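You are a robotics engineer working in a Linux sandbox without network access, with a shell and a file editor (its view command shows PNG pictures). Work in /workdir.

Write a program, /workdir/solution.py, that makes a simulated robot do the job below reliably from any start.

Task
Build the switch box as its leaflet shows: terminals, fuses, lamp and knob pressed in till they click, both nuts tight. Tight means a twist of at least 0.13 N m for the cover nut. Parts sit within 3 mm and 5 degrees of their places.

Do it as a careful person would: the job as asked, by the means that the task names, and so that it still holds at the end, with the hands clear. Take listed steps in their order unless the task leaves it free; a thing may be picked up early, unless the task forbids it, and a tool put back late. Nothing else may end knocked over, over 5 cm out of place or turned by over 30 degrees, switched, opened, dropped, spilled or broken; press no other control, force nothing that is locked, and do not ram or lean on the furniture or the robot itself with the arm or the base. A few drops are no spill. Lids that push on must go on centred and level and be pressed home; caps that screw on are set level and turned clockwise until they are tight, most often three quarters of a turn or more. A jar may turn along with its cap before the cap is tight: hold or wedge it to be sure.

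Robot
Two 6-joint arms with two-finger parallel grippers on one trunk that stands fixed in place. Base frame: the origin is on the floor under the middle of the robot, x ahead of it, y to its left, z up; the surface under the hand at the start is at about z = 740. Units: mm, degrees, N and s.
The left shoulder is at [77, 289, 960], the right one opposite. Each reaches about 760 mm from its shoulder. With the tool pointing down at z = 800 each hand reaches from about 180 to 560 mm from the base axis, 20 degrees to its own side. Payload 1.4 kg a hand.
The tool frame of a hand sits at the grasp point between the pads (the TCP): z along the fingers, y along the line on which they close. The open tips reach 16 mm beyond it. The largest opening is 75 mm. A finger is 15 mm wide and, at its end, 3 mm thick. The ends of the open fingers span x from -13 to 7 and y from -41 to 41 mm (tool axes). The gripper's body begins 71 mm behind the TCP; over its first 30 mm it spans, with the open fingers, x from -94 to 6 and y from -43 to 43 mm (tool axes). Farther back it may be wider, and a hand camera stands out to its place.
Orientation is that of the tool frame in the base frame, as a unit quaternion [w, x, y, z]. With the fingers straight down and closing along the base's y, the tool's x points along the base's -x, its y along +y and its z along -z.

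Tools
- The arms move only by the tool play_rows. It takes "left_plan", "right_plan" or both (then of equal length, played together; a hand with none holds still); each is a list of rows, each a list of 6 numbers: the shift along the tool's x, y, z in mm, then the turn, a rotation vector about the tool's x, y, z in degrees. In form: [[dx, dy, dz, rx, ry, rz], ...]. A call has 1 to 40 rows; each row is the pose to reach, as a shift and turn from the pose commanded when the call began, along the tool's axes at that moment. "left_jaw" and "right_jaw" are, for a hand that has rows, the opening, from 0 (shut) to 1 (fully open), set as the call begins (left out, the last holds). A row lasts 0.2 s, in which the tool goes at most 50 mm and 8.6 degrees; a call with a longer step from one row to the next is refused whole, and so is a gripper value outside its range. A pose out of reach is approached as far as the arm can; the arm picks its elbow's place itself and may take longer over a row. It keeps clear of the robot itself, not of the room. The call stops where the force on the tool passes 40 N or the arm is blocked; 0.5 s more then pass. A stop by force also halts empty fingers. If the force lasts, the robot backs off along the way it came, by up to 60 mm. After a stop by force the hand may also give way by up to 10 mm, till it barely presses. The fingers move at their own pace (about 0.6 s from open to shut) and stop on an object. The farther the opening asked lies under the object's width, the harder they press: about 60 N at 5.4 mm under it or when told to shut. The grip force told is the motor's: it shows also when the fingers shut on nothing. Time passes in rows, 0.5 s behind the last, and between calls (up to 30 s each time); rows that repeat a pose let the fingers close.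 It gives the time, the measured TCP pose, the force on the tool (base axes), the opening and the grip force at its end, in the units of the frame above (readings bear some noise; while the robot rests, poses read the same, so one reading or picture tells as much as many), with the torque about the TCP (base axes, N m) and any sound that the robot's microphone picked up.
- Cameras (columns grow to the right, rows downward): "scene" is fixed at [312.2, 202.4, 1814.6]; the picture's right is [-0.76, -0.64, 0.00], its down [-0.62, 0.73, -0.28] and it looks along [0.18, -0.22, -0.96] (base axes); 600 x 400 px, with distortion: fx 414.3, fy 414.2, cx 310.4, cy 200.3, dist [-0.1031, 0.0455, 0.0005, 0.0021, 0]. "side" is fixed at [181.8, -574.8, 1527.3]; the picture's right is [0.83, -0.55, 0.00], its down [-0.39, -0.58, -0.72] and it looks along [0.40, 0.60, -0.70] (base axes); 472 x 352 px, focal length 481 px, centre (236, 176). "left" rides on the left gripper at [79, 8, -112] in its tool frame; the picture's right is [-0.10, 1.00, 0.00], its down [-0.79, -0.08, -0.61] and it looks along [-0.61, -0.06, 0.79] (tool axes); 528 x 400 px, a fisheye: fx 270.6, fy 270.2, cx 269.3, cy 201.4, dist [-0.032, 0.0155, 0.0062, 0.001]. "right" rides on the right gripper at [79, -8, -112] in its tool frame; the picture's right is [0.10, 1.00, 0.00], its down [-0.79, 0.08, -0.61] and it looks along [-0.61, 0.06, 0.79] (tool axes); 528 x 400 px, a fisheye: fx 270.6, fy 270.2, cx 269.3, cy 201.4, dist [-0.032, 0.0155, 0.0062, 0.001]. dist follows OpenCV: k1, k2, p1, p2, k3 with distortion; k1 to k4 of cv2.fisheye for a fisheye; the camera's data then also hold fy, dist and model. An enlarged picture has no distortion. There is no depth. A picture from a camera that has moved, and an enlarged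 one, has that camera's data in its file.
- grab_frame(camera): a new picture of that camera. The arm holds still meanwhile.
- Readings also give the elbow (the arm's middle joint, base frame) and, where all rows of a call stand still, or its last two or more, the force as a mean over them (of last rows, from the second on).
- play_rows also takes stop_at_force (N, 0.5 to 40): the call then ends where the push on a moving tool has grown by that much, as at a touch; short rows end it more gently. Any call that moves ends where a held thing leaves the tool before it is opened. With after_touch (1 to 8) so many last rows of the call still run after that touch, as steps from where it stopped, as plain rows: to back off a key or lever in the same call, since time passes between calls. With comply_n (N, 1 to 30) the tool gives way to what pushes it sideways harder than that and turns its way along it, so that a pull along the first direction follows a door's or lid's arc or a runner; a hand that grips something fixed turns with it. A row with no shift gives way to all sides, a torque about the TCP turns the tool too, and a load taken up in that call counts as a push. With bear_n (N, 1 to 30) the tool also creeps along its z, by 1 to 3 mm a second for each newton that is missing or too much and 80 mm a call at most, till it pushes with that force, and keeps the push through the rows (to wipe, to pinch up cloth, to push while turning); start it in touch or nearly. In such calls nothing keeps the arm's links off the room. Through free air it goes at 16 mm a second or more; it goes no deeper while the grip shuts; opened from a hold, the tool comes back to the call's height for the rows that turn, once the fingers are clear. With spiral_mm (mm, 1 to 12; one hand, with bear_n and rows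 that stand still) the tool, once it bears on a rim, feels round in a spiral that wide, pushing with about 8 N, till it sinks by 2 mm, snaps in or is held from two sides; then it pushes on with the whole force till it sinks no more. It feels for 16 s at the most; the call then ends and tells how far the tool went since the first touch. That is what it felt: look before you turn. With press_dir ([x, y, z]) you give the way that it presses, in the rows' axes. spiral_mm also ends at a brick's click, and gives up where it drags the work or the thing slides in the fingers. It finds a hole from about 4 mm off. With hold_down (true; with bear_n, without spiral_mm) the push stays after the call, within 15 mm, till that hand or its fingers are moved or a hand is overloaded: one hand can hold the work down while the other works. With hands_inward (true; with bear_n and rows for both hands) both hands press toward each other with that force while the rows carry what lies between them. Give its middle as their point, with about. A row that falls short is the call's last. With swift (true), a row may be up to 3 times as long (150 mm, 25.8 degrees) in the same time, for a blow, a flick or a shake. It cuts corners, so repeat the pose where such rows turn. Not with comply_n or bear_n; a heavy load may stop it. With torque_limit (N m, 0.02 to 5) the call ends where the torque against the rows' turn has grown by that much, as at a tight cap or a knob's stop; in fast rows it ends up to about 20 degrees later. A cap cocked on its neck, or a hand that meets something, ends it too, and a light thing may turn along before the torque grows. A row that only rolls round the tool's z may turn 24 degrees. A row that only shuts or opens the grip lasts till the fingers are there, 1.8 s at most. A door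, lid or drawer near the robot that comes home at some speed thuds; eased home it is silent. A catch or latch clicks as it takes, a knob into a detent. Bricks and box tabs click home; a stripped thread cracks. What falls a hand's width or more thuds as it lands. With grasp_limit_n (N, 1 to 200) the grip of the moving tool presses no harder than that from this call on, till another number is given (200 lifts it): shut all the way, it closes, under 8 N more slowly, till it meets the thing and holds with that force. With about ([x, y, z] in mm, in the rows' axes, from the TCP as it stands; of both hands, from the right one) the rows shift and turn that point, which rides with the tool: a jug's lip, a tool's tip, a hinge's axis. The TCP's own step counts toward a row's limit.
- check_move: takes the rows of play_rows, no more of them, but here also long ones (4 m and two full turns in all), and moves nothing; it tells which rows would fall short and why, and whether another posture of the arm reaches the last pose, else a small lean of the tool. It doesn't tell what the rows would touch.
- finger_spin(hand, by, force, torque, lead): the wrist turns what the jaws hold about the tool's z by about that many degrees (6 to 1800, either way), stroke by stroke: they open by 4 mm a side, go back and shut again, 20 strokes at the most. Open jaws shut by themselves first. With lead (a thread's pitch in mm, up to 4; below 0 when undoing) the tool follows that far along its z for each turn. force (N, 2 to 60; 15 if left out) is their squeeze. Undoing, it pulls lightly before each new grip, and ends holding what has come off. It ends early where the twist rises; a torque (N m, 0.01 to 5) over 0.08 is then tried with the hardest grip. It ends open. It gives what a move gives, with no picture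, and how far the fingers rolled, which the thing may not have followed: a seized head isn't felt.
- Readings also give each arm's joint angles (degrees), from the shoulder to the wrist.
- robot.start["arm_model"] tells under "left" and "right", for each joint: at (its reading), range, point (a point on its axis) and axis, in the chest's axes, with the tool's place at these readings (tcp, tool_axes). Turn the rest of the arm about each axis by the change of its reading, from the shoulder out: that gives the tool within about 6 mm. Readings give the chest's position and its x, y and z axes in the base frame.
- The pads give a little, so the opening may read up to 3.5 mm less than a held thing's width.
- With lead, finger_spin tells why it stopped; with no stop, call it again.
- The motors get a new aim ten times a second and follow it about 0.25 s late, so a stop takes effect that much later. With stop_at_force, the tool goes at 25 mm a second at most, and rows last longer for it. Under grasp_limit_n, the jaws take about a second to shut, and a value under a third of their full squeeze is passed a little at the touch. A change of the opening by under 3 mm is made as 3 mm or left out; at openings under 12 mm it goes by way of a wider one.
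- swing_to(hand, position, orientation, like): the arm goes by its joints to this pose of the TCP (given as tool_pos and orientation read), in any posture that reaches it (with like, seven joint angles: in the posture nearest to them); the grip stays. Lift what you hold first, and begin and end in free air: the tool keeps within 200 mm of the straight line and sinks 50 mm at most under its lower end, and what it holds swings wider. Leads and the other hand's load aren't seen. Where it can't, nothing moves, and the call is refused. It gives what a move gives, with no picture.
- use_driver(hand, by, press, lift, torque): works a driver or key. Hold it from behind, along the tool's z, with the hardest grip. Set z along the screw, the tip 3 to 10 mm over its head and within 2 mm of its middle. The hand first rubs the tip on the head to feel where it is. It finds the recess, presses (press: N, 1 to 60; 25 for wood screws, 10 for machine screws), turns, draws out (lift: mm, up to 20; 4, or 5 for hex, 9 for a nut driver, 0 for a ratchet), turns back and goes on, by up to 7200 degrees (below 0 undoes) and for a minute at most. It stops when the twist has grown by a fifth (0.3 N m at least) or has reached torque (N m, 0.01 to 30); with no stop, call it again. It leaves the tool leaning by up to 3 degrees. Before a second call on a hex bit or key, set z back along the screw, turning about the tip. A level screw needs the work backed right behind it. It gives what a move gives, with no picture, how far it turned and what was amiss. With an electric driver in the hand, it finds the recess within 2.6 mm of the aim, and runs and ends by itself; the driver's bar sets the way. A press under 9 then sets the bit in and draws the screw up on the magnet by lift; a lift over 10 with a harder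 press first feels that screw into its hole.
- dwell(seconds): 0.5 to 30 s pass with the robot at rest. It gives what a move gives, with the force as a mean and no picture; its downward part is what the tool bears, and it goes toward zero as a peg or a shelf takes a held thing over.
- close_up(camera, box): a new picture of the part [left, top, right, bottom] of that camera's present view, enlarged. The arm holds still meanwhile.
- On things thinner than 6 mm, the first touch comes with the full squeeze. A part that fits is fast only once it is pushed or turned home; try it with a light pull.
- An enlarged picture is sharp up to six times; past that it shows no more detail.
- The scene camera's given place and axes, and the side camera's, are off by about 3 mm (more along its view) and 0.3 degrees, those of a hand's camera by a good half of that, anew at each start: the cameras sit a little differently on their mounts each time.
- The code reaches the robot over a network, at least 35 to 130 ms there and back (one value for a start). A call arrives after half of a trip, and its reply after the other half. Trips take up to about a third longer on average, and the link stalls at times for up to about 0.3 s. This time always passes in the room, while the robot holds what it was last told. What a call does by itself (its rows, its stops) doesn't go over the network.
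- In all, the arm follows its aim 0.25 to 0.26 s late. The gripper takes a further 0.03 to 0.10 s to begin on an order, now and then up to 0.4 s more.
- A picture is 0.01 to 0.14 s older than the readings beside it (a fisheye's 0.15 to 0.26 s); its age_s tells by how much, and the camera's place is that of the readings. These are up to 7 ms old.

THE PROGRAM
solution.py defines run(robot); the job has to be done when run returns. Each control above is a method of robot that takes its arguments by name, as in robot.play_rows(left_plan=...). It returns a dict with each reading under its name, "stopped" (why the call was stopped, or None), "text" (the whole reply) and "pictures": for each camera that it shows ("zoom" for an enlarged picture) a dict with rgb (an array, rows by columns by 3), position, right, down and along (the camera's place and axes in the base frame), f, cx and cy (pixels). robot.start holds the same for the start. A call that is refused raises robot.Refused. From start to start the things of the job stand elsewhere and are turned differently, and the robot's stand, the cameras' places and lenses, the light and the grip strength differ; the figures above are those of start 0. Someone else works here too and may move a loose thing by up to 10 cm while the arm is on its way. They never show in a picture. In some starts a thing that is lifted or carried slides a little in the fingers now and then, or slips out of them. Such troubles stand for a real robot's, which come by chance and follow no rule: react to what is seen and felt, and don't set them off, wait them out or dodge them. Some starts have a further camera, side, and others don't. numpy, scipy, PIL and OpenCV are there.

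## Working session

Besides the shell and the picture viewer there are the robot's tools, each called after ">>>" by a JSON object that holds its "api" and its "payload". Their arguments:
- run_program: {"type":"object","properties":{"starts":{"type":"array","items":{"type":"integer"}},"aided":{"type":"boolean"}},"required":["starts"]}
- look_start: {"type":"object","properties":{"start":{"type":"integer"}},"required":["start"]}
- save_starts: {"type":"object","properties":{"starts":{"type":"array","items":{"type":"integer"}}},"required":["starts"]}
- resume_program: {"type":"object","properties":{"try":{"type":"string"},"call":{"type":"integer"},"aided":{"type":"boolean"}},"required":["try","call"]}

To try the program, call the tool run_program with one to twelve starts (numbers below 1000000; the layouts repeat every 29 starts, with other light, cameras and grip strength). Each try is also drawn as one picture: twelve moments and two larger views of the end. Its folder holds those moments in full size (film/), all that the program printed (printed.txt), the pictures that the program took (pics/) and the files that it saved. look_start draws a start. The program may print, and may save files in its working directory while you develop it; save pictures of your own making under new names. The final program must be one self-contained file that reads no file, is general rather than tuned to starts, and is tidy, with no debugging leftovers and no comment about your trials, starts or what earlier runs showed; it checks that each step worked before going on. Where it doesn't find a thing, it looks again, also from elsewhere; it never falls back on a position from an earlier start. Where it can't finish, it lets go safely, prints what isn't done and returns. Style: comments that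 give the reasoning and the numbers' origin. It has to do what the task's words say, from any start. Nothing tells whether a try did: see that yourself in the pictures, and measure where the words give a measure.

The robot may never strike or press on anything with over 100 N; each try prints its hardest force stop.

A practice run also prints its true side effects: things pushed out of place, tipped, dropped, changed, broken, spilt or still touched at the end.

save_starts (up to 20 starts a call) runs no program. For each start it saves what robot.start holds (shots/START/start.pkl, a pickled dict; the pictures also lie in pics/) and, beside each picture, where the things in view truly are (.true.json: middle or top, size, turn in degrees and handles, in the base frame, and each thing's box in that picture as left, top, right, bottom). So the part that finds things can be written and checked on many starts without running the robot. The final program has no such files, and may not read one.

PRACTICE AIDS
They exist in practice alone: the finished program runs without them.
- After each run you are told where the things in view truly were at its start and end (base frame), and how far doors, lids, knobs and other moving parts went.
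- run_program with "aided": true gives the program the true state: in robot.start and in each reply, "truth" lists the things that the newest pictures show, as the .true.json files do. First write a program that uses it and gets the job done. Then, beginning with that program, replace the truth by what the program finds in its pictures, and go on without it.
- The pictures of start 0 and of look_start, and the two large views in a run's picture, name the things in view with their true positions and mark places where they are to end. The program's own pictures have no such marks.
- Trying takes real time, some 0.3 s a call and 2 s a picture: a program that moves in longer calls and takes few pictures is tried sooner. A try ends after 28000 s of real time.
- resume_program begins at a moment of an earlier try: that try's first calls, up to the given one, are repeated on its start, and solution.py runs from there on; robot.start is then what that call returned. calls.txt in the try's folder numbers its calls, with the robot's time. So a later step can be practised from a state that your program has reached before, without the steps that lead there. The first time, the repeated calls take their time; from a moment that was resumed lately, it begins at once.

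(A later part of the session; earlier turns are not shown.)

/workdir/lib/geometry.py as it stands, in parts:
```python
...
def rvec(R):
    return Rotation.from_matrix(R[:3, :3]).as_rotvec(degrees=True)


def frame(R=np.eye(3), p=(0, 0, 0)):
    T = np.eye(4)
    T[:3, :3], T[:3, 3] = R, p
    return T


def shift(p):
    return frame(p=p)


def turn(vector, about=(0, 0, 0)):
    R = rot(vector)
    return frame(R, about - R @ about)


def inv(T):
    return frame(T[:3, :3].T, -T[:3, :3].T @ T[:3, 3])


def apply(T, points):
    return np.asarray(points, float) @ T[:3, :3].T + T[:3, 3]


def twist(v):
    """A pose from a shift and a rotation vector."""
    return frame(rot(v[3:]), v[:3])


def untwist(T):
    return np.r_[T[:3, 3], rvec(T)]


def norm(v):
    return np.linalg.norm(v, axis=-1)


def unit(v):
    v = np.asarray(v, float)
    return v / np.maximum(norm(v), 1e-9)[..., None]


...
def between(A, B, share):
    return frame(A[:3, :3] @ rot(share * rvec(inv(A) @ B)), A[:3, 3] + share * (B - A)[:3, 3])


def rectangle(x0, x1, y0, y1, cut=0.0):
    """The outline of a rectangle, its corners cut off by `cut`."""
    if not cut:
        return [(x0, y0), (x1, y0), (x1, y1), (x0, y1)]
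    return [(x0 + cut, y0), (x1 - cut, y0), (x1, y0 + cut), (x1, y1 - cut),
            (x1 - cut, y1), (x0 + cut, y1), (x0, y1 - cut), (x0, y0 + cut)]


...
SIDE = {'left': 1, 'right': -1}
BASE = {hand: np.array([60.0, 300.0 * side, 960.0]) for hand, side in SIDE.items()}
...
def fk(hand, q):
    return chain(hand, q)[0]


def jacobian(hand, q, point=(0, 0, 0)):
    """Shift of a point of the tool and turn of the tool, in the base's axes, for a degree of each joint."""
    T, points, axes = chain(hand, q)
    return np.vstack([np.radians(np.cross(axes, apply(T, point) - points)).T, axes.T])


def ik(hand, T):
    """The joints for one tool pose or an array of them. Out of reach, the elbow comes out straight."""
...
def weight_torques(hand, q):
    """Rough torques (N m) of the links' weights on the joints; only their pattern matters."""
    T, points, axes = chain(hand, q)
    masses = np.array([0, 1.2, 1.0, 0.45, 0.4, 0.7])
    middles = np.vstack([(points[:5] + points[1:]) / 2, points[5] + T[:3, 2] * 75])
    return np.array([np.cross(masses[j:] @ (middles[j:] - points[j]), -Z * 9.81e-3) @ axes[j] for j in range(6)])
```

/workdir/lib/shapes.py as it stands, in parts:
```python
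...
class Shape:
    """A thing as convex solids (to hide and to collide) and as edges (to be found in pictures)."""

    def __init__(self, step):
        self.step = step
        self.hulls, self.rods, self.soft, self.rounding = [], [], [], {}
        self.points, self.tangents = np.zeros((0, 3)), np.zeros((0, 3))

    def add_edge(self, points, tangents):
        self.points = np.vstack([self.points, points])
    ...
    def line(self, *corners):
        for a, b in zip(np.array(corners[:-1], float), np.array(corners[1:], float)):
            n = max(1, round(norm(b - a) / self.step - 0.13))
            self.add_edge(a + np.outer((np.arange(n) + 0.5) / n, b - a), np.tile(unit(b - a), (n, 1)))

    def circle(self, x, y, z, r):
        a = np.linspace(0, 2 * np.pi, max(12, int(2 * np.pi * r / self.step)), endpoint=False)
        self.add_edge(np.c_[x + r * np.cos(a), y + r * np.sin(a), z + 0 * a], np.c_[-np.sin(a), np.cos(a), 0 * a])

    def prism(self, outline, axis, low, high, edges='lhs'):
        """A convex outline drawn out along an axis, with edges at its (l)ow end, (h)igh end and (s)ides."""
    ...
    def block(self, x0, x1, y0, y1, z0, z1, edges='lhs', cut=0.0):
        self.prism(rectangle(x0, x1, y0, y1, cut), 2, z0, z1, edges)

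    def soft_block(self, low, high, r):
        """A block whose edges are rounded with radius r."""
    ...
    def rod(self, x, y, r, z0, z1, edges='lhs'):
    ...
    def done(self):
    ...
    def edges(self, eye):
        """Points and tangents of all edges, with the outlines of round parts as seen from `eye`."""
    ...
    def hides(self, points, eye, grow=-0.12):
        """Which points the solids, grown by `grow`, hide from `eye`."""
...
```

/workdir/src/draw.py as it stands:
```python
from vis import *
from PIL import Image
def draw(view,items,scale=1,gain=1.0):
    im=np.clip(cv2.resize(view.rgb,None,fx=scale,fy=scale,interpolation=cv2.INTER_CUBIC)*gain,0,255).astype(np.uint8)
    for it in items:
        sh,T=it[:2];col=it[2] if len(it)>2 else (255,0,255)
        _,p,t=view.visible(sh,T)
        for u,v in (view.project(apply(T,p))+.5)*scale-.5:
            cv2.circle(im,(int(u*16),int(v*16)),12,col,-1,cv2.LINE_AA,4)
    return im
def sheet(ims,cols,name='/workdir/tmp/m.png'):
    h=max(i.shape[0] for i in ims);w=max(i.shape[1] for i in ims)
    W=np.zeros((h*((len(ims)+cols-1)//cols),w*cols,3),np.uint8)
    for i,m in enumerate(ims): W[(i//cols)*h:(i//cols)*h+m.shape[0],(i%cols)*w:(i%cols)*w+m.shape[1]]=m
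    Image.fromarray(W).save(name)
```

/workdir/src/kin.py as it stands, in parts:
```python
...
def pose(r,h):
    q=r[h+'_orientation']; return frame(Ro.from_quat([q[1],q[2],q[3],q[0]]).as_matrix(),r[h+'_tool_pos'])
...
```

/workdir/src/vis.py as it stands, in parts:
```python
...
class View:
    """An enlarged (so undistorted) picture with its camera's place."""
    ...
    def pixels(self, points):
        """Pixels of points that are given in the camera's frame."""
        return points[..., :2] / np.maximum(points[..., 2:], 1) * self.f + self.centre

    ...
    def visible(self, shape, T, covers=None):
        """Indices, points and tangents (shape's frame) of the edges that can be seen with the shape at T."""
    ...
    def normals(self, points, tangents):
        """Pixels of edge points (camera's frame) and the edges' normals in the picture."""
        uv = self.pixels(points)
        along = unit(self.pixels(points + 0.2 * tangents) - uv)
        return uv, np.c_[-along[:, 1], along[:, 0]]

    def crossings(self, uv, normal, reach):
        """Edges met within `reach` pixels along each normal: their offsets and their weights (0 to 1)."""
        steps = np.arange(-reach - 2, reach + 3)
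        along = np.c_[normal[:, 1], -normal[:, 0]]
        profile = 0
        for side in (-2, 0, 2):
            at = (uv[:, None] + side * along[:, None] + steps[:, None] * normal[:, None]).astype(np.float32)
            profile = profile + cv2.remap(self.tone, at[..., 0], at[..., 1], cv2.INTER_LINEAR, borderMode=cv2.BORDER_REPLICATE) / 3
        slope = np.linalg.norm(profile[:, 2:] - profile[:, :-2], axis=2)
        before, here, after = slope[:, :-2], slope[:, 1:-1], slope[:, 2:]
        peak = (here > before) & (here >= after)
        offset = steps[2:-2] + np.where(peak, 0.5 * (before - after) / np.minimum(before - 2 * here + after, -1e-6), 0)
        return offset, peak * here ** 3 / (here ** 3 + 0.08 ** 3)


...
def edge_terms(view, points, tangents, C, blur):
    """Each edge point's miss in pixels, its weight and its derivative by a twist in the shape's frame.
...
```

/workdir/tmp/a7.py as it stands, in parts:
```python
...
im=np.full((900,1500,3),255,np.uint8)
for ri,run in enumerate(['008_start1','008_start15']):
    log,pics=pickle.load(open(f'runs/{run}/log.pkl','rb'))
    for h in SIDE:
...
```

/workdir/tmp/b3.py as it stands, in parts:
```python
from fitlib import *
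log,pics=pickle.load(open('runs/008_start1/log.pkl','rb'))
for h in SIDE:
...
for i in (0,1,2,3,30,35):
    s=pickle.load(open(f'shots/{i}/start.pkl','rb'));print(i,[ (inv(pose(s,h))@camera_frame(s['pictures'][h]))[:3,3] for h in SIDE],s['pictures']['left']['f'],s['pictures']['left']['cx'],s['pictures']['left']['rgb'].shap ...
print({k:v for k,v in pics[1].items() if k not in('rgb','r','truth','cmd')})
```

View /workdir/tmp/m.png

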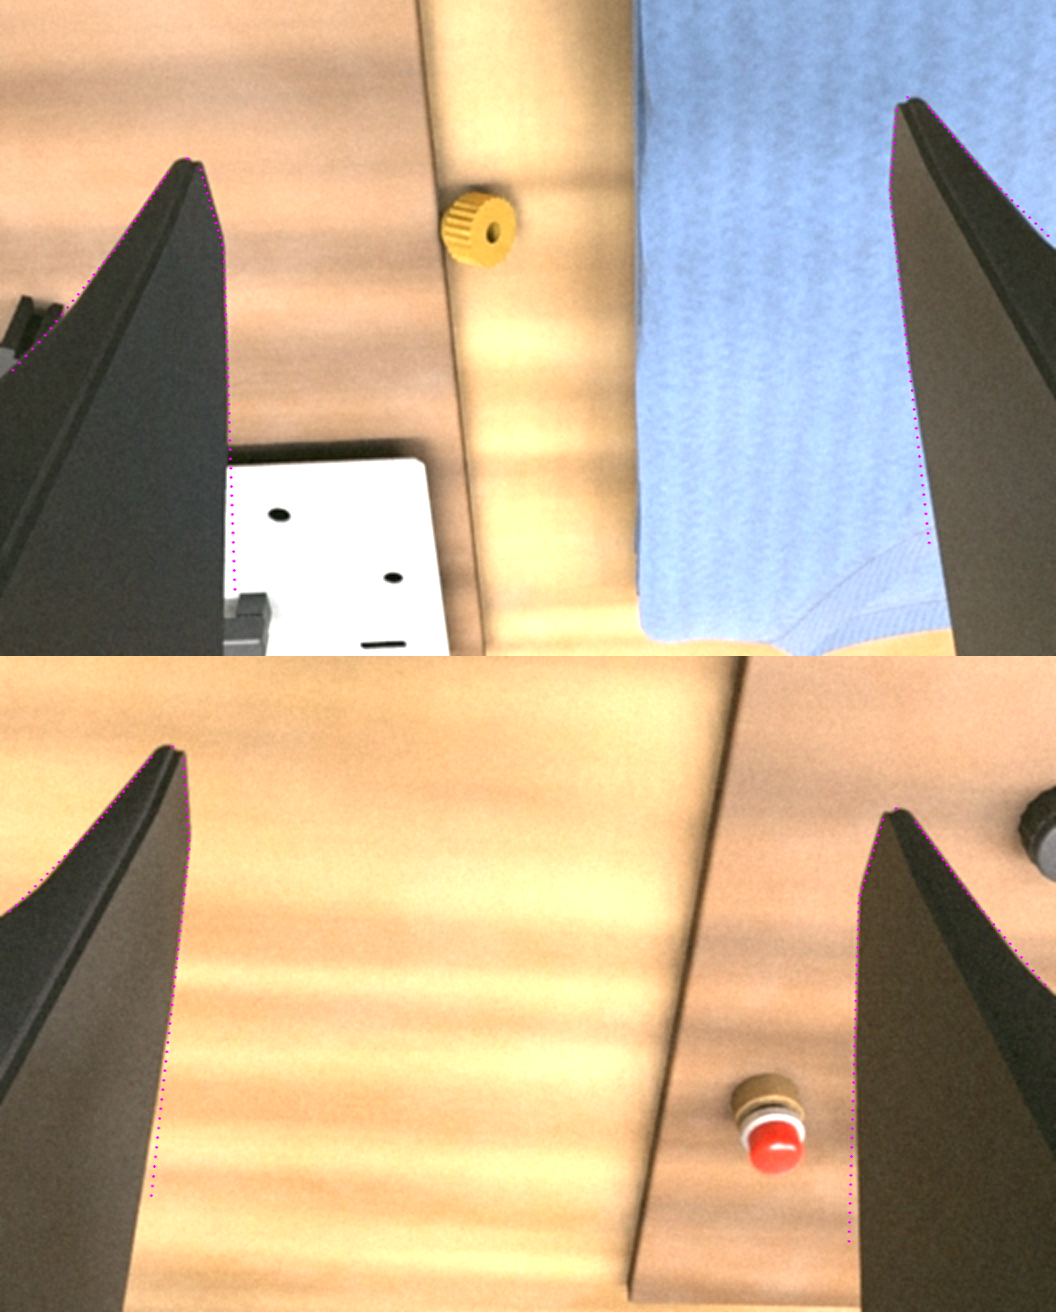

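```bash
cd /workdir && cat > tmp/b4.py <<'EOF'
from fitlib import *
def build(p):
    s=Shape(1.0)
    for m in(1,-1):
        y=lambda t:m*(37.45+t)
        s.line((p['hx'],y(0),-12),(p['hm'],y(0),2),(p['xa'],y(0),15.5),(5.5,y(0),16))
        s.line((6.5,y(p['t0']),14),(6.5,y(p['t1']),0),(6.5,y(p['t2']),-14),(6.5,y(p['t3']),-28))
        s.line((6.5,y(.3),p['zt']),(6.5,y(1.8),p['zt']))
    s.block(0,1,0,1,-200,-199,'')
    return s.done()
def pin(p):
    K=np.array([[p['f'],0,p['cx']-.5],[0,p['fy'],p['cy']-.5],[0,0,1]]);N=np.array([[400,0,263.5],[0,400,263.5],[0,0,1.]])
    a,b=cv2.fisheye.initUndistortRectifyMap(K,np.array(p['dist']),np.eye(3),N,(528,528),cv2.CV_32F)
    return dict(p,rgb=cv2.remap(p['rgb'],a,b,cv2.INTER_CUBIC),f=400,cx=264,cy=264)
par=dict(hx=-30,hm=-17.5,xa=-5.5,t0=2.6,t1=5,t2=8,t3=13,zt=16)
G=[]
for run in('008_start1','008_start15'):
    for p in pickle.load(open(f'runs/{run}/log.pkl','rb'))[1]:
        if 'fing' in p['name']: G.append([[View(p)],pose(p['r'],p['cam'])])
T0=[g[1].copy() for g in G]
for it in range(3):
    for g,T in zip(G,T0): g[1]=fit(g[0],build(par),g[1],[2,2,2,.2,.2,.2],(10,6,4,2.5,1.5),prior=T)[0]
    keep=[g[1].copy() for g in G]
    # parameters only
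    for blur in (4,2.5,1.5):
        sh=build(par);free=list(par);H=np.eye(len(free))*.1;b=np.zeros(len(free))
        for (v,),T in G:
            k,p,t=v.visible(sh,T);miss,w,S=edge_terms(v,p,t,inv(v.T)@T,blur)
            J=np.array([(((build(dict(par,**{f:par[f]+1e-3})).points[k]-p)/1e-3)*S[:,:3]).sum(1) for f in free]).T
            H+=(J*w[:,None]).T@J;b+=(J*w[:,None]).T@miss
        for f,d in zip(free,np.linalg.solve(H,b)): par[f]+=d
    print({k:round(v,2) for k,v in par.items()})
print([untwist(inv(a)@g[1]) for a,g in zip(T0,G)])
sh=build(par)
for h in SIDE:
    E=[]
    for i in range(40):
        s=pickle.load(open(f'shots/{i}/start.pkl','rb'));v=View(pin(s['pictures'][h]));T=pose(s,h)
        F,f,_=fit([v],sh,T,[3,3,3,.2,.2,.2],(8,5,3,2,1.5))
        if f>.75:E.append(np.r_[untwist(inv(T)@F),(inv(F)@v.T)[:3,3]])
    print(h,len(E),np.median(E,0),np.std(E,0))
EOF
python3 tmp/b4.py
```

```text
{'hx': np.float64(-26.57), 'hm': np.float64(-17.77), 'xa': np.float64(-5.61), 't0': np.float64(2.63), 't1': np.float64(5.01), 't2': np.float64(7.83), 't3': np.float64(16.8), 'zt': np.float64(15.17)}
{'hx': np.float64(-26.41), 'hm': np.float64(-17.6), 'xa': np.float64(-5.39), 't0': np.float64(2.61), 't1': np.float64(5.01), 't2': np.float64(7.79), 't3': np.float64(17.37), 'zt': np.float64(15.03)}
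{'hx': np.float64(-26.32), 'hm': np.float64(-17.49), 'xa': np.float64(-5.25), 't0': np.float64(2.6), 't1': np.float64(5.01), 't2': np.float64(7.77), 't3': np.float64(17.43), 'zt': np.float64(14.93)}
[array([-0.14,  1.65, -0.99, -0.11,  0.  ,  0.09]), array([ 1.8 ,  2.04, -2.48, -0.1 , -0.01,  0.07]), array([-0.93, -0.62,  0.53,  0.09, -0.01, -0.07]), array([-2.31,  2.52, -1.19, -0.12,  0.01,  0.06])]
left 40 [   0.42    0.08   -1.98    0.      0.02    0.     78.49    7.61 -110.02] [1.53 1.21 1.72 0.03 0.01 0.02 1.41 1.13 1.75]
right 40 [   0.45   -0.25   -1.7     0.02    0.01   -0.01   78.72   -7.67 -110.92] [1.99 1.46 2.25 0.04 0.01 0.02 1.68 1.14 2.2 ]
```

```bash
cd /workdir && cat > lib/models.py <<'EOF'
from shapes import *

# ----------------------------------------------------------------------------------------------------
# The things. All sizes were measured in enlarged pictures. The box's frame has its origin on the board
# under the box's middle; the switch is at its -x side and the rail at its +y end.
# ----------------------------------------------------------------------------------------------------

RIM, COVER_TOP, STUD_TOP, SHAFT_TOP = 42.0, 45.0, 58.0, 55.0
RAIL_X, RAIL_TOP, HOLDER_TOP = 16.0, 11.0, 17.7
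SLOTS, HOLDERS, STUDS = (15.95, 32.95, 49.95), (-16.0, -46.0), (76.0, -76.0)     # their y
NOTCH_X, NOTCH_Y, NOTCH_FLOOR = -30.0, 90.0, 20.0
SHAFT, LAMP_HOLE = (-36.0, 40.0), (-36.0, -40.0)
BOARD, BOARD_HALF = 12.0, np.array([160.0, 330.0])      # its thickness, and half its size round the box
NESTS, NEST_TOP = [(35.0, -175.0), (35.0, -235.0)], 12.0      # pairs of bars on which a fuse can stand
LAMP_RING = (35.0, -295.0)


def box_shape():
    s = Shape(2.0)
    for m in (1, -1):
        s.block(m * 59, m * 56, -91.5, 91.5, 0, RIM, '')
        s.line((m * 58.85, -91.5, RIM), (m * 58.85, 91.5, RIM))
        for z in (4, RIM):
            s.line((m * 56, -88.5, z), (m * 56, 88.5, z))
        s.line((-56, m * 88.5, 4), (56, m * 88.5, 4))
        for corner, notch in ((-59, NOTCH_X - 11), (59, NOTCH_X + 11)):
            s.block(corner, notch, m * 91.5, m * 88.5, 0, RIM, '')
            for y, x in ((m * 91.45, corner), (m * 88.55, corner * 56 / 59)):
                s.line((x, y, RIM), (notch, y, RIM), (notch, y, NOTCH_FLOOR), (NOTCH_X, y, NOTCH_FLOOR))
            s.line((corner, m * 91.5, 4), (corner, m * 91.5, RIM))
        s.block(NOTCH_X - 11, NOTCH_X + 11, m * 91.5, m * 88.5, 0, NOTCH_FLOOR, '')
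    s.block(-59, 59, -91.5, 91.5, 0, 4, '')
    for y in STUDS:
        s.rod(0, y, 4.85, 4, RIM)
        s.rod(0, y, 2.95, RIM, STUD_TOP - 1, 's')
        s.circle(0, y, STUD_TOP, 2.1)
    s.rod(*SHAFT, 12.75, 4, 35.9)
    s.rod(*SHAFT, 3.0, 36, SHAFT_TOP - 1, 's')
    s.circle(*SHAFT, SHAFT_TOP + 0.2, 1.8)
    for y in HOLDERS:
        s.block(RAIL_X - 22.85, RAIL_X + 22.85, y - 10.9, y + 10.9, 4.3, HOLDER_TOP - 0.1, 'lh', 2.0)
        for m in (1, -1):
            s.circle(RAIL_X + m * 12, y, HOLDER_TOP - 0.1, 3.35)
    s.block(RAIL_X - 10.75, RAIL_X + 10.75, 3.8, 61.3, 4, RAIL_TOP, 'h')
    for y in 7.45 + 17 * np.arange(4):      # the dividers between the terminals' slots
        s.prism([(y - 0.75, RAIL_TOP), (y + 0.75, RAIL_TOP), (y + 0.75, 16.8), (y, 18.8), (y - 0.75, 16.8)],
                0, RAIL_X - 10.9, RAIL_X + 10.9, '')
        s.line((RAIL_X - 10.9, y, 18.8), (RAIL_X + 10.9, y, 18.8))
        for m in (1, -1):
            s.line(*[(RAIL_X + x, y + m * 0.75, z)
                     for x, z in ((-10.9, 16.8), (-10.9, RAIL_TOP), (10.9, RAIL_TOP), (10.9, 16.8))])
    return s.done()


def fixtures_shape():
    """What stands fixed on the board beside the box."""
    s = Shape(1.5)
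    for (x, y), m in itertools.product(NESTS, (1, -1)):
        s.block(x - 21, x + 21, y + m * 4.5, y + m * 11.5, 0, NEST_TOP)
    s.rod(*LAMP_RING, 12, 0, 11.5)
    return s.done()


def ground_shape():
    """The board and the table under it."""
    s = Shape(8.0)
    s.block(*np.c_[-BOARD_HALF, BOARD_HALF].ravel(), -BOARD, 0, 'h')
    s.block(-600, 600, -900, 900, -BOARD - 50, -BOARD, '')
    return s.done()


def surroundings_shape():
    """Room that is left to other things: all behind the board, and a low layer off its ends."""
    s = Shape(8.0)
    x, y = BOARD_HALF
    s.block(x + 35, 600, -900, 900, -BOARD, 300, '')
    for m in (1, -1):
        s.block(-x - 40, 600, m * (y + 60), m * 900, -BOARD, 30, '')
    return s.done()


# A part's frame has its origin in the part's middle and stands as the part does in the finished box.
def terminal_shape():
    s = Shape(1.3)
    s.soft_block((-20, -7, -8), (20, 7, 14), 0.8)
    for m in (1, -1):
        s.prism([(m * 20, -8), (m * 20, -14), (m * 13.4, -14), (m * 11.3, -10.9), (m * 11.3, -8)], 1, -7, 7)
        s.circle(m * 9, 0, 14.2, 3.5)
        s.line(*[(m * 20.1, y, z) for y, z in rectangle(-4, 4, -3, 5) + [(-4, -3)]])
    return s.done()


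def fuse_shape():
    s = Shape(1.3)
    s.soft_block((-21, -9, -4), (21, 9, 14), 1.5)
    for m in (1, -1):
        s.rod(m * 12, 0, 2.95, -11, -4, 'hs')
        s.rod(m * 12, 0, 1.3, -14, -11, 'l')
    return s.done()


def grommet_shape():
    s = Shape(1.3)
    s.block(-10.55, 10.55, -2, 2, -9.5, 12.5, '')
    for m in (1, -1):
        s.block(-14, 14, m * 2.05, m * 6.5, -12.5, 12.5, '')
        s.line(*[(x, m * 6.5, z) for x, z in rectangle(-14, 14, -12.5, 12.5) + [(-14, -12.5)]])
        for k in (1, -1):
            s.line(*[(k * x, m * y, 12.5) for x, y in ((14, 6.5), (14, 2.05), (10.55, 2.05), (10.55, 0))])
            s.line((k * 14, m * 2.05, -9), (k * 14, m * 2.05, 12.5))
    return s.done()


def nut_shape():
    s = Shape(1.1)
    s.rod(0, 0, 10.7, -2.4, 7.4)
    s.rod(0, 0, 7.2, -7.3, -2.4, 'ls')
    s.circle(0, 0, 7.4, 3.25)
    s.circle(0, 0, -7.3, 3.6)
    return s.done()


def knob_shape():
    s = Shape(1.3)
    s.rod(0, 0, 13.7, -8, 5, 'ls')
    s.rod(0, 0, 13.0, 5, 7.9, 'h')
    return s.done()


def lamp_shape():
    s = Shape(1.2)
    s.rod(0, 0, 8.75, 3.6, 14.0, 'ls')
    s.rod(0, 0, 7.0, 14.0, 16.0, '')
    s.rod(0, 0, 11, -0.2, 3.6)
    s.rod(0, 0, 7.4, -16, -0.2, 's')
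    return s.done()


def cover_shape():
    """The cover's origin is in the middle of its upper face."""
    s = Shape(2.5)
    s.block(-60.1, 60.1, -92.5, 92.5, -3, 0, 'h', 3.0)
    for x, y, r in ((0, STUDS[0], 3.7), (0, STUDS[1], 3.7), (*SHAFT, 4.0), (*LAMP_HOLE, 7.8)):
        s.circle(x, y, 0, r)
    s.soft_block((4.3, -29.3, 11), (15.7, 29.3, 21.5), 1.0)
    for m in (1, -1):
        s.block(4.6, 15.4, m * 29.1, m * 19.2, 0, 11, 'ls')
    return s.done()


BOX, FIXTURES, GROUND, SURROUNDINGS = box_shape(), fixtures_shape(), ground_shape(), surroundings_shape()

# A finger is a wedge with a flat inner face. Rows: the tool's z, the x of its slanted back, its thickness.
TIP, FINGER_FRONT = 16.0, 6.5
FINGER = np.array([(TIP, -5.5, 2.6), (0, -19, 5.0), (-14, -28, 7.8), (-30, -49, 18), (-50, -94, 26), (-66, -94, 26)])
PAD = 0.4                                      # a finger's face lies this much outside the opening read


@functools.lru_cache(None)
def gripper_shape(opening):
    """The gripper as its camera sees it, with the fingers' outlines as edges."""
    s = Shape(1.0)
    for m in (1, -1):
        def out(thickness):
            return m * (opening / 2 + PAD + thickness)
        for rows in zip(FINGER[:-1], FINGER[1:]):
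            s.hulls.append(np.array([(x, out(y), z) for z, back, thick in rows
                                     for x in (FINGER_FRONT, back) for y in (0, thick)]))
        s.line((-26.3, out(0), -12), (-17.5, out(0), 2), (-5.3, out(0), 15.5), (5.5, out(0), TIP))
        s.line(*[(FINGER_FRONT, out(y), z) for y, z in ((0.3, 15), (1.8, 15), (2.6, 14), (5, 0), (7.8, -14))])
    s.block(-94, FINGER_FRONT, -45, 45, -100, -60, '')
    return s.done()


def gripper_skin():
    """Points all over the shut gripper, and for each the way it goes as the fingers open."""
    points, sides = [], []
    for z in np.r_[np.arange(TIP, -30, -3.0), np.arange(-32, -67, -6.0)]:
        back, thick = (np.interp(-z, -FINGER[:, 0], FINGER[:, k]) for k in (1, 2))
        gap = 3 if z > -30 else 8
        xs = np.linspace(back, FINGER_FRONT, int((FINGER_FRONT - back) / gap) + 2)
        ys = np.linspace(0, thick, int(thick / gap) + 2)
        for x, y, m in itertools.product(xs, ys, (1, -1)):
            if x in xs[[0, -1]] or y in ys[[0, -1]]:
                points.append((x, m * (y + PAD), z))
                sides.append(m)
    # The body, the motor and wrist behind it, the camera's rod, and the camera on either side of it.
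    for box in ((-94, 6.5, -45, 45, -101, -66), (-80, -8, -36, 36, -200, -101),
                (0, 75, -14, 14, -127, -115), (74, 98, -20, 20, -133, -108)):
        grid = [np.linspace(a, b, int((b - a) / 12) + 2) for a, b in zip(box[::2], box[1::2])]
        shell = [p for p in itertools.product(*grid) if any(v in g[[0, -1]] for v, g in zip(p, grid))]
        points += shell
        sides += [0] * len(shell)
    return np.array(points), np.outer(sides, Y / 2)


SKIN, SKIN_OPENING = gripper_skin()
EOF
cat > lib/vision.py <<'EOF'
from models import *

# ----------------------------------------------------------------------------------------------------
# Fitting shapes to pictures
# ----------------------------------------------------------------------------------------------------


def camera_frame(picture):
    axes = np.array([picture['right'], picture['down'], picture['along']], float).T
    return frame(Rotation.from_matrix(axes).as_matrix(), picture['position'])


def lens_pixels(picture, points):
    """Where points (camera's frame) show in a camera's whole picture, with its lens's distortion."""
    ray = points[:, :2] / np.maximum(points[:, 2:], 1)
    r = norm(ray)[:, None] + 1e-9
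    d = picture.get('dist', np.zeros(4))
    if picture.get('model') == 'fisheye':
        t = np.arctan(r)
        ray = ray * t / r * (1 + d[0] * t ** 2 + d[1] * t ** 4 + d[2] * t ** 6 + d[3] * t ** 8)
    else:
        ray = ray * (1 + d[0] * np.minimum(r, 1) ** 2 + d[1] * np.minimum(r, 1) ** 4)
    return ray * [picture['f'], picture.get('fy', picture['f'])] + [picture['cx'], picture['cy']]


def zoom_box(picture, points, least=0):
    """The part of a camera's picture to enlarge so that it shows the points, if any of them are in view."""
    size = np.array(picture['rgb'].shape[1::-1])
    uv = np.clip(lens_pixels(picture, points), 0, size)
    # An enlarged picture gains detail up to six times.
    form = np.ones(2) if picture.get('model') == 'fisheye' else size / size[0]
    half = np.minimum(form * max((np.ptp(uv, axis=0) / form).max() / 2 + 3, size[0] / 12, least), size / 2)
    middle = np.clip((uv.min(axis=0) + uv.max(axis=0)) / 2, half, size - half)
    return [int(v) for v in np.r_[middle - half, middle + half]]


class View:
    """An enlarged (so undistorted) picture, its camera's pose, and the things that may hide others in it."""

    def __init__(self, picture, T, screens=()):
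        self.rgb, self.T, self.screens = picture['rgb'], T, list(screens)
        self.f, self.centre = picture['f'], np.array([picture['cx'], picture['cy']]) - 0.5
        self.size = np.array(self.rgb.shape[1::-1])
        # The logarithm makes an edge count alike in light and shade.
        self.tone = np.log(cv2.GaussianBlur(self.rgb.astype(np.float32), (0, 0), 0.8) + 25)

    def pixels(self, points):
        """Pixels of points that are given in the camera's frame."""
        return points[..., :2] / np.maximum(points[..., 2:], 1) * self.f + self.centre

    def project(self, points):
        return self.pixels(apply(inv(self.T), points))

    def rays(self, uv):
        return np.c_[(np.atleast_2d(uv) - self.centre) / self.f, np.ones(len(np.atleast_2d(uv)))] @ self.T[:3, :3].T

    def inside(self, uv, rim=3):
        return ((uv >= rim) & (uv <= self.size - 1 - rim)).all(axis=-1)

    def unscreened(self, points):
        """Which points no screen hides."""
        free = np.ones(len(points), bool)
        for shape, place, grow in self.screens:
            back = inv(place)
            free[free] = ~shape.hides(apply(back, points[free]), apply(back, self.T[:3, 3]), grow)
        return free

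    def visible(self, shape, T):
        """Points and tangents (shape's frame) of the edges that can be seen with the shape at T."""
        eye = apply(inv(T), self.T[:3, 3])
        points, tangents = shape.edges(eye)
        end_on = np.abs((unit(points - eye) * tangents).sum(axis=1)) > 0.97
        keep = np.flatnonzero(self.inside(self.project(apply(T, points))) & ~end_on)
        keep = keep[~shape.hides(points[keep], eye)]
        keep = keep[self.unscreened(apply(T, points[keep]))]
        return points[keep], tangents[keep]

    def normals(self, points, tangents):
        """Pixels of edge points (camera's frame) and the edges' normals in the picture."""
        uv = self.pixels(points)
        along = unit(self.pixels(points + 0.2 * tangents) - uv)
        return uv, np.c_[-along[:, 1], along[:, 0]]

    def crossings(self, uv, normal, reach):
        """Edges met within `reach` pixels along each normal: their offsets and their weights (0 to 1)."""
        steps = np.arange(-reach - 2, reach + 3)
        along = np.c_[normal[:, 1], -normal[:, 0]]
        profile = 0
        for side in (-2, 0, 2):
            at = (uv[:, None] + side * along[:, None] + steps[:, None] * normal[:, None]).astype(np.float32)
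            profile = profile + cv2.remap(self.tone, at, None, cv2.INTER_LINEAR, borderMode=cv2.BORDER_REPLICATE) / 3
        slope = norm(profile[:, 2:] - profile[:, :-2])
        before, here, after = slope[:, :-2], slope[:, 1:-1], slope[:, 2:]
        peak = (here > before) & (here >= after)
        offset = steps[2:-2] + peak * 0.5 * (before - after) / np.minimum(before - 2 * here + after, -1e-6)
        # A step of 0.08 in the logarithm is about three times the pictures' grain.
        return offset, peak * here ** 3 / (here ** 3 + 0.08 ** 3)

    def misses(self, points, tangents, T, blur):
        """Each edge point's miss in pixels, its weight, and its derivative by a twist in the shape's frame.

        Edges that are found farther off than about `blur` pixels count little."""
        C = inv(self.T) @ T
        seen = apply(C, points)
        uv, normal = self.normals(seen, tangents @ C[:3, :3].T)
        offset, weight = self.crossings(uv, normal, int(2.5 * blur) + 1)
        weight = weight * np.exp(-0.5 * (offset / blur) ** 2)
        miss = (weight * offset).sum(axis=1) / (weight.sum(axis=1) + 1e-6)
        slope = np.c_[normal, -(normal * seen[:, :2]).sum(axis=1) / seen[:, 2]] * self.f / seen[:, 2:] @ C[:3, :3]
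        return miss, weight.max(axis=1), np.c_[slope, np.radians(np.cross(points, slope))]


class Fit:
    """A shape moved from T till its edges lie on those of the pictures.

    `spread` is the covariance (or six deviations) of the twist, in the shape's frame, by which the shape may
    differ from `prior`. `found` is the share of its `count` visible edge points that the pictures show."""

    def __init__(self, views, shape, T, spread, blurs=(6, 4, 2.5, 1.5, 1.2), prior=None):
        prior = T if prior is None else prior
        spread = np.asarray(spread, float)
        stiff = np.linalg.inv(spread) if spread.ndim == 2 else np.diag(spread ** -2.0)
        found, self.information = np.zeros(0), np.zeros((6, 6))
        for blur in blurs:
            seen = [(view, *view.visible(shape, T)) for view in views]
            seen = [s for s in seen if len(s[1]) > 3]
            for _ in range(3 if seen else 0):
                terms = [view.misses(points, tangents, T, blur) for view, points, tangents in seen]
                miss, found, slope = (np.concatenate(x) for x in zip(*terms))
                # Neighbouring points err alike, so each counts as a measure to two blurs only.
                weighted = slope * found[:, None] / (2 * blur) ** 2
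                self.information = weighted.T @ slope
                pull = weighted.T @ miss - stiff @ untwist(inv(prior) @ T)
                T = T @ twist(np.linalg.solve(self.information + stiff, pull))
        self.T, self.count, self.found = T, len(found), found.sum() / max(len(found), 1)
        self.change = untwist(inv(prior) @ T)
        self.strain = float(self.change @ stiff @ self.change)
        self.spread = np.linalg.inv(self.information + stiff)


def search(view, shape, T, reach, turns=(0,), count=3):
    """Poses of the shape whose edges suit the picture best, up to `reach` pixels aside and turned by `turns`."""
    small = cv2.resize(view.tone, None, fx=0.5, fy=0.5, interpolation=cv2.INTER_AREA)
    gx, gy = (cv2.Sobel(small, cv2.CV_32F, *d, scale=0.25) for d in ((1, 0), (0, 1)))
    whole = np.sqrt((gx ** 2 + gy ** 2).sum(axis=2))
    n = int(reach / 2)
    maps = []
    for a in np.arange(12) * np.pi / 12:
        across = norm(gx * np.cos(a) + gy * np.sin(a))
        suits = (across / (whole + 1e-6)) ** 8 * whole ** 2 / (whole ** 2 + 0.15 ** 2)
        maps.append(np.pad(cv2.GaussianBlur(suits.astype(np.float32), (0, 0), 1.2), n))
    points, tangents = view.visible(shape, T)
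    if len(points) < 4:
        return [T]
    some = slice(None, None, 1 + len(points) // 300)
    middle = apply(inv(view.T) @ T, points.mean(axis=0))
    results = []
    for degrees in turns:
        C = turn(unit(middle) * degrees) @ inv(view.T) @ T
        uv, normal = view.normals(apply(C, points[some]), tangents[some] @ C[:3, :3].T)
        kind = np.round(np.arctan2(normal[:, 1], normal[:, 0]) * 12 / np.pi).astype(int) % 12
        score = np.zeros((2 * n + 1, 2 * n + 1), np.float32)
        for (u, v), k in zip((uv[view.inside(uv)] / 2).astype(int), kind[view.inside(uv)]):
            score += maps[k][v:v + 2 * n + 1, u:u + 2 * n + 1]
        for v, u in np.argwhere((score == cv2.dilate(score, np.ones((5, 5)))) & (score > 0.7 * score.max())):
            aim = np.r_[(view.pixels(middle) + 2 * np.array([u - n, v - n]) - view.centre) / view.f, 1]
            results.append((score[v, u], view.T @ turn(np.degrees(np.cross(unit(middle), unit(aim)))) @ C))
    results.sort(key=lambda result: -result[0])
    return [pose for _, pose in results[:count]] or [T]
EOF
cat > lib/arm.py <<'EOF'
from vision import *

# ----------------------------------------------------------------------------------------------------
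# An arm: moving its soft, sticky joints, and knowing where its tool truly is
# ----------------------------------------------------------------------------------------------------

# These were measured on the arms. A sliding joint trails its aim by LEAD (rows: going down, going up),
# and by LAG seconds of its speed; a joint at rest starts only when the aim leads by KICK more, and it
# comes to rest within about SCATTER of where it should.
LEAD = np.array([[-0.33, -1.45, -0.85, -0.75, -0.68, -0.55], [0.3, 1.15, 0.6, 0.7, 0.65, 0.55]])
KICK = np.array([0.03, 0.35, 0.25, 0.15, 0.2, 0.15])
SCATTER = np.array([0.09, 0.2, 0.25, 0.18, 0.1, 0.1])
LAG = np.array([0, 0, 0, 0.13, 0.13, 0.1])
STIFFNESS = np.array([80, 78, 76, 10, 10, 10.0])        # N m a radian
BACKLASH = 0.17                                         # play between a motor and its link, to each side
ROW_TIME, ROW_SHIFT, ROW_TURN, MOST_ROWS = 0.2, 48.0, 8.3, 40
FULL_OPENING = 75.0

# How the true tool may differ from the readings: the deviation of each unknown.
UNKNOWNS = {'offset': [3.0] * 6,                        # of the joints' zeros
            'sag': [0.01, 0.3, 0.3, 1, 1, 0.01],        # degrees for each N m of the links' weight
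            'slack': [0.15, 0.1, 0.1, 0.1, 0.15, 0.15],
            'base': [4, 4, 3, 0.35, 0.35, 0.3],         # the arm's stand against the box as first seen
            'local': [0.6, 0.6, 0.6, 0.12, 0.12, 0.12],     # what is left over; it fades as the arm moves
            'mount': [1.8, 1.8, 2.2, 0.2, 0.2, 0.2]}    # of the camera on the gripper
OFFSET, SAG, SLACK, STAND, LOCAL, MOUNT = (slice(6 * i, 6 * i + 6) for i in range(6))
DEVIATION = np.concatenate(list(UNKNOWNS.values()))


class Blocked(Exception):
    """The robot stopped a move by itself."""


def read_pose(reply, hand):
    w, x, y, z = reply[hand + '_orientation']
    return frame(Rotation.from_quat([x, y, z, w]).as_matrix(), reply[hand + '_tool_pos'])


class Arm:
    def __init__(self, robot, hand):
        self.robot, self.hand = robot, hand
        self.lens = robot.start['pictures'][hand]
        self.mount = inv(read_pose(robot.start, hand)) @ camera_frame(self.lens)
        self.lead = LEAD.copy()
        self.x, self.P = np.zeros(len(DEVIATION)), np.diag(DEVIATION ** 2)
        self.x[SLACK] = [-BACKLASH, 0, 0, 0, -BACKLASH, -BACKLASH]
        self.q, self.slack, self.sounds = None, np.zeros(6), []
        self.take(robot.start)
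        self.aim, self.aim_known = self.q.copy(), False

    # Readings

    def take(self, reply):
        """Takes in a reply's readings. The joints are read to 0.1 degrees; the tool's place is finer."""
        j, m = reply[self.hand + '_joint angles'], SIDE[self.hand]
        q = np.array([-m * j[0], j[1], j[3], j[4], m * (j[5] - 90), m * j[6]])
        J = jacobian(self.hand, q)[:3]
        q = q + J.T @ np.linalg.solve(J @ J.T + 9 * np.eye(3), reply[self.hand + '_tool_pos'] - fk(self.hand, q)[:3, 3])
        if self.q is not None:
            self.slack = np.clip(self.slack + (q - self.q) / BACKLASH, -1, 1)
            kept = np.exp(-norm(jacobian(self.hand, q) @ (q - self.q) * [1, 1, 1, 4, 4, 4]) / 250)
            self.x[LOCAL] *= kept
            self.P[LOCAL] *= kept
            self.P[:, LOCAL] *= kept
            self.P[LOCAL, LOCAL] += np.diag((1 - kept ** 2) * DEVIATION[LOCAL] ** 2)
        self.q, self.reply = q, reply
        self.opening, self.squeeze = reply[self.hand + '_gripper_width'], reply[self.hand + '_gripper_force']
        self.force = np.array(reply[self.hand + '_force'])
        self.sounds += [line for line in reply['text'].lower().splitlines() if 'sound' in line or 'hear' in line]

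    def errors(self, q, x):
        return x[OFFSET] + x[SAG] * weight_torques(self.hand, q) + x[SLACK] * self.slack

    def tool(self, q=None, x=None):
        """The true pose of the tool at the joint readings q."""
        q, x = self.q if q is None else q, self.x if x is None else x
        return self.stand(x) @ fk(self.hand, q + self.errors(q, x)) @ twist(x[LOCAL])

    def stand(self, x):
        return shift(x[STAND][:3]) @ turn(x[STAND][3:], BASE[self.hand])

    def camera(self, q=None, x=None):
        return self.tool(q, x) @ self.mount @ twist((self.x if x is None else x)[MOUNT])

    def joints(self, T):
        """The joint readings at which the tool truly is at T. For an array of poses the sag is taken as now."""
        q = ik(self.hand, inv(self.stand(self.x)) @ T @ inv(twist(self.x[LOCAL])))
        return q - self.errors(q - self.errors(q, self.x) if q.ndim == 1 else self.q, self.x)

    # Seeing

    def look(self, points, margin=0):
        """An enlarged picture that shows these points and `margin` pixels round them."""
        box = zoom_box(self.lens, apply(inv(self.camera()), points), margin)
        view = View(self.robot.close_up(camera=self.hand, box=box)['pictures']['zoom'], None)
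        self.place(view)
        return view

    def place(self, view):
        view.T = self.camera()
        view.screens = [(gripper_shape(round(self.opening)), self.tool(), 1.5)]

    def learn(self, view, shape, T, on_hand=False, reach=0, least=0.5):
        """Corrects the arm's errors by a shape whose pose is known, in the room or on the hand (a Kalman step).

        With `reach` the shape is first sought that many pixels round. Tells whether it was found."""
        def seen(x):
            return inv(self.mount @ twist(x[MOUNT]) if on_hand else self.camera(x=x)) @ T
        back, before = inv(seen(self.x)), self.x.copy()
        H = np.array([untwist(back @ seen(self.x + 0.01 * e)) / 0.01 for e in np.eye(len(self.x))]).T
        spread = H @ self.P @ H.T + np.diag([0.15, 0.15, 0.15, 0.06, 0.06, 0.06]) ** 2
        prior = view.T @ seen(self.x)
        starts = search(view, shape, prior, reach, (-6, -4, -2, 0, 2, 4, 6), 4) if reach else [prior]
        fit = max((Fit([view], shape, start, spread, prior=prior) for start in starts), key=lambda f: f.found)
        if fit.found < least or fit.count < 40 or fit.strain > 60:
            return False
        gain = self.P @ H.T @ np.linalg.inv(spread)
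        for _ in range(3):
            self.x = before + gain @ (fit.change - untwist(back @ seen(self.x)) + H @ (self.x - before))
        self.P -= gain @ (spread - fit.spread) @ gain.T
        view.T = self.camera()
        return True

    # Moving

    def play(self, aims, opening=None, **options):
        """Plays a list of joint aims as rows, splitting steps that are too long for a row."""
        poses = [fk(self.hand, self.aim)]
        for a, b in zip([self.aim, *aims], aims):
            step = untwist(inv(poses[-1]) @ fk(self.hand, b))
            n = int(1.05 * max(norm(step[:3]) / ROW_SHIFT, norm(step[3:]) / ROW_TURN)) + 1
            poses += [fk(self.hand, a + (b - a) * (i + 1) / n) for i in range(n)]
        if opening is not None:
            options[self.hand + '_jaw'] = float(np.clip(opening / FULL_OPENING, 0, 1))
        self.aim = np.array(aims[-1])
        # A call's rows turn by less than half a turn, so that their rotation vectors run on smoothly.
        for first in range(0, len(poses) - 1, MOST_ROWS // 2):
            rows = [untwist(inv(poses[first]) @ T).tolist() for T in poses[first + 1:first + 1 + MOST_ROWS // 2]]
            self.take(self.robot.play_rows(**{self.hand + '_plan': rows}, **options))
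            if self.reply['stopped']:
                self.aim, self.aim_known = self.q.copy(), False
                raise Blocked(self.reply['stopped'])

    def swing(self, q):
        """A move by the robot's own planner, after which the aim is known exactly."""
        T = fk(self.hand, q)
        x, y, z, w = Rotation.from_matrix(T[:3, :3]).as_quat()
        self.take(self.robot.swing_to(hand=self.hand, position=T[:3, 3].tolist(), orientation=[w, x, y, z]))
        self.aim, self.aim_known = np.array(q), not self.reply['stopped']

    def leading(self, path):
        """The aims that take the joints along a path (a point a row), friction and lag allowed for."""
        aims, lead, last = [], np.clip(self.aim - self.q, *self.lead), self.q
        for q in path:
            moves = np.abs(q - last) > 0.08
            lead = np.where(moves, np.where(q > last, self.lead[1], self.lead[0]), lead)
            aims.append(np.where(moves, q, last) + lead + moves * (q - last) * LAG / ROW_TIME)
            last = np.where(moves, q, last)
        return aims

    def follow(self, path, opening=None, rests=1):
        """Goes along a path of joint readings and comes to rest at its end."""
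        before, path = self.q, list(path) + [path[-1]] * rests
        self.play(self.leading(path), opening)
        # A joint that has slid some way shows its friction.
        lead, slid = self.aim - self.q, self.q - before
        for k, sense in enumerate((-1, 1)):
            shows = (sense * slid > 2) & (np.abs(lead - self.lead[k]) < 0.6)
            self.lead[k] += 0.12 * shows * (lead - self.lead[k])

    def line(self, T, speed=40.0):
        """The path that takes the tool straight to T, at `speed` mm a second and slower toward its end."""
        here = self.tool()
        step = untwist(inv(here) @ T)
        n = int(max(norm(step[:3]), 5 * norm(step[3:])) / speed / ROW_TIME * 1.3) + 1
        return [self.joints(between(here, T, np.sin(np.pi / 2 * (i + 1) / n))) for i in range(n)]

    def go(self, T, speed=40.0, opening=None):
        self.follow(self.line(T, speed), opening)

    def miss(self, T, point=(0, 0, 0)):
        """What is missing till the tool is at T: the shift of a point of it and the turn, in the base's axes."""
        here = self.tool()
        return np.r_[apply(T, point) - apply(here, point), rvec(T @ inv(here))]

    def settle(self, T, point=(0, 0, 0), within=(0.7, 2.0, 1.2, 1.2), tries=5):
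        """Trims the tool's pose till a point of it is `within` T: sideways, in height, in lean and in turn.

        A joint lands only roughly where it is sent, so each trim moves just those joints that gain by it."""
        scale = np.array(within)[[0, 0, 1, 2, 2, 3]]
        for attempt in range(tries + 1):
            miss = self.miss(T, point) / scale
            if max(norm(miss[:2]), abs(miss[2]), norm(miss[3:5]), abs(miss[5])) < 1:
                return True
            if attempt < tries:
                J, best = jacobian(self.hand, self.q, point) / scale[:, None], (np.inf, None)
                for used in np.array(list(itertools.product((0, 1), repeat=6))[1:]):
                    A = J * used
                    step = np.linalg.solve(A.T @ A + 0.15 * np.eye(6), A.T @ miss)
                    left = norm(miss - A @ step) ** 2 + ((A * SCATTER) ** 2).sum()
                    best = min(best, (left, step), key=lambda option: option[0])
                step = best[1]
                aim = np.where(step == 0, self.aim, self.q + step + np.where(step > 0, self.lead[1], self.lead[0]))
                self.play([aim + np.sign(step) * KICK, aim, aim])
        return False

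    def loading(self, force, point=(0, 0, 0), torque=(0, 0, 0)):
        """How far the joints' aims have to lead for the tool to push with `force` at a point and to twist."""
        J = jacobian(self.hand, self.q, point)
        return np.degrees((np.degrees(J[:3]).T @ force / 1000 + J[3:].T @ torque) / STIFFNESS)

    def jaws(self, opening, **options):
        self.play([self.aim], opening, **options)
EOF
```

```text
(no output)
```

```bash
cd /workdir && python3 tmp/a6.py 2>&1 | grep -A1 '^gmp ' | cut -c1-330
```

```text
gmp start1 left 26 [0.43 0.57 0.64 0.12 0.15 0.16] [-0.17 -1.33  0.19 -0.83  0.8   2.74  0.07  0.19 -0.46 -0.11  0.84 -1.92 -0.49 -0.11 -0.07  0.01 -0.18 -0.07 -0.01 -0.09 -0.18 -0.15]
gmp start1 right 26 [0.97 1.47 1.06 0.26 0.22 0.23] [-0.38 -3.33 -0.48 -0.99  1.4  -0.89  0.21  0.37 -0.27  1.32  1.64  0.64  2.52  0.1  -0.61 -0.01 -0.21 -0.25 -0.18 -0.17 -0.35 -0.04]
gmp start15 left 26 [0.68 0.81 0.78 0.22 0.3  0.15] [ 0.14 -3.97  1.17 -1.37 -1.09  1.48  0.22  0.17 -0.75  1.82  2.4   0.99  0.23 -0.2  -0.15 -0.03 -0.17 -0.1  -0.09 -0.1  -0.09 -0.17]
gmp start15 right 26 [0.73 0.73 0.92 0.15 0.19 0.12] [-0.5  -3.17 -0.77 -0.02  1.51 -1.    0.18  0.4   0.14  1.24  2.71 -1.31  4.02  0.36 -0.28  0.04 -0.16 -0.06 -0.09 -0.1  -0.26 -0.09]
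gmbp start1 left 26 [0.39 0.51 0.62 0.09 0.1  0.15] 
```

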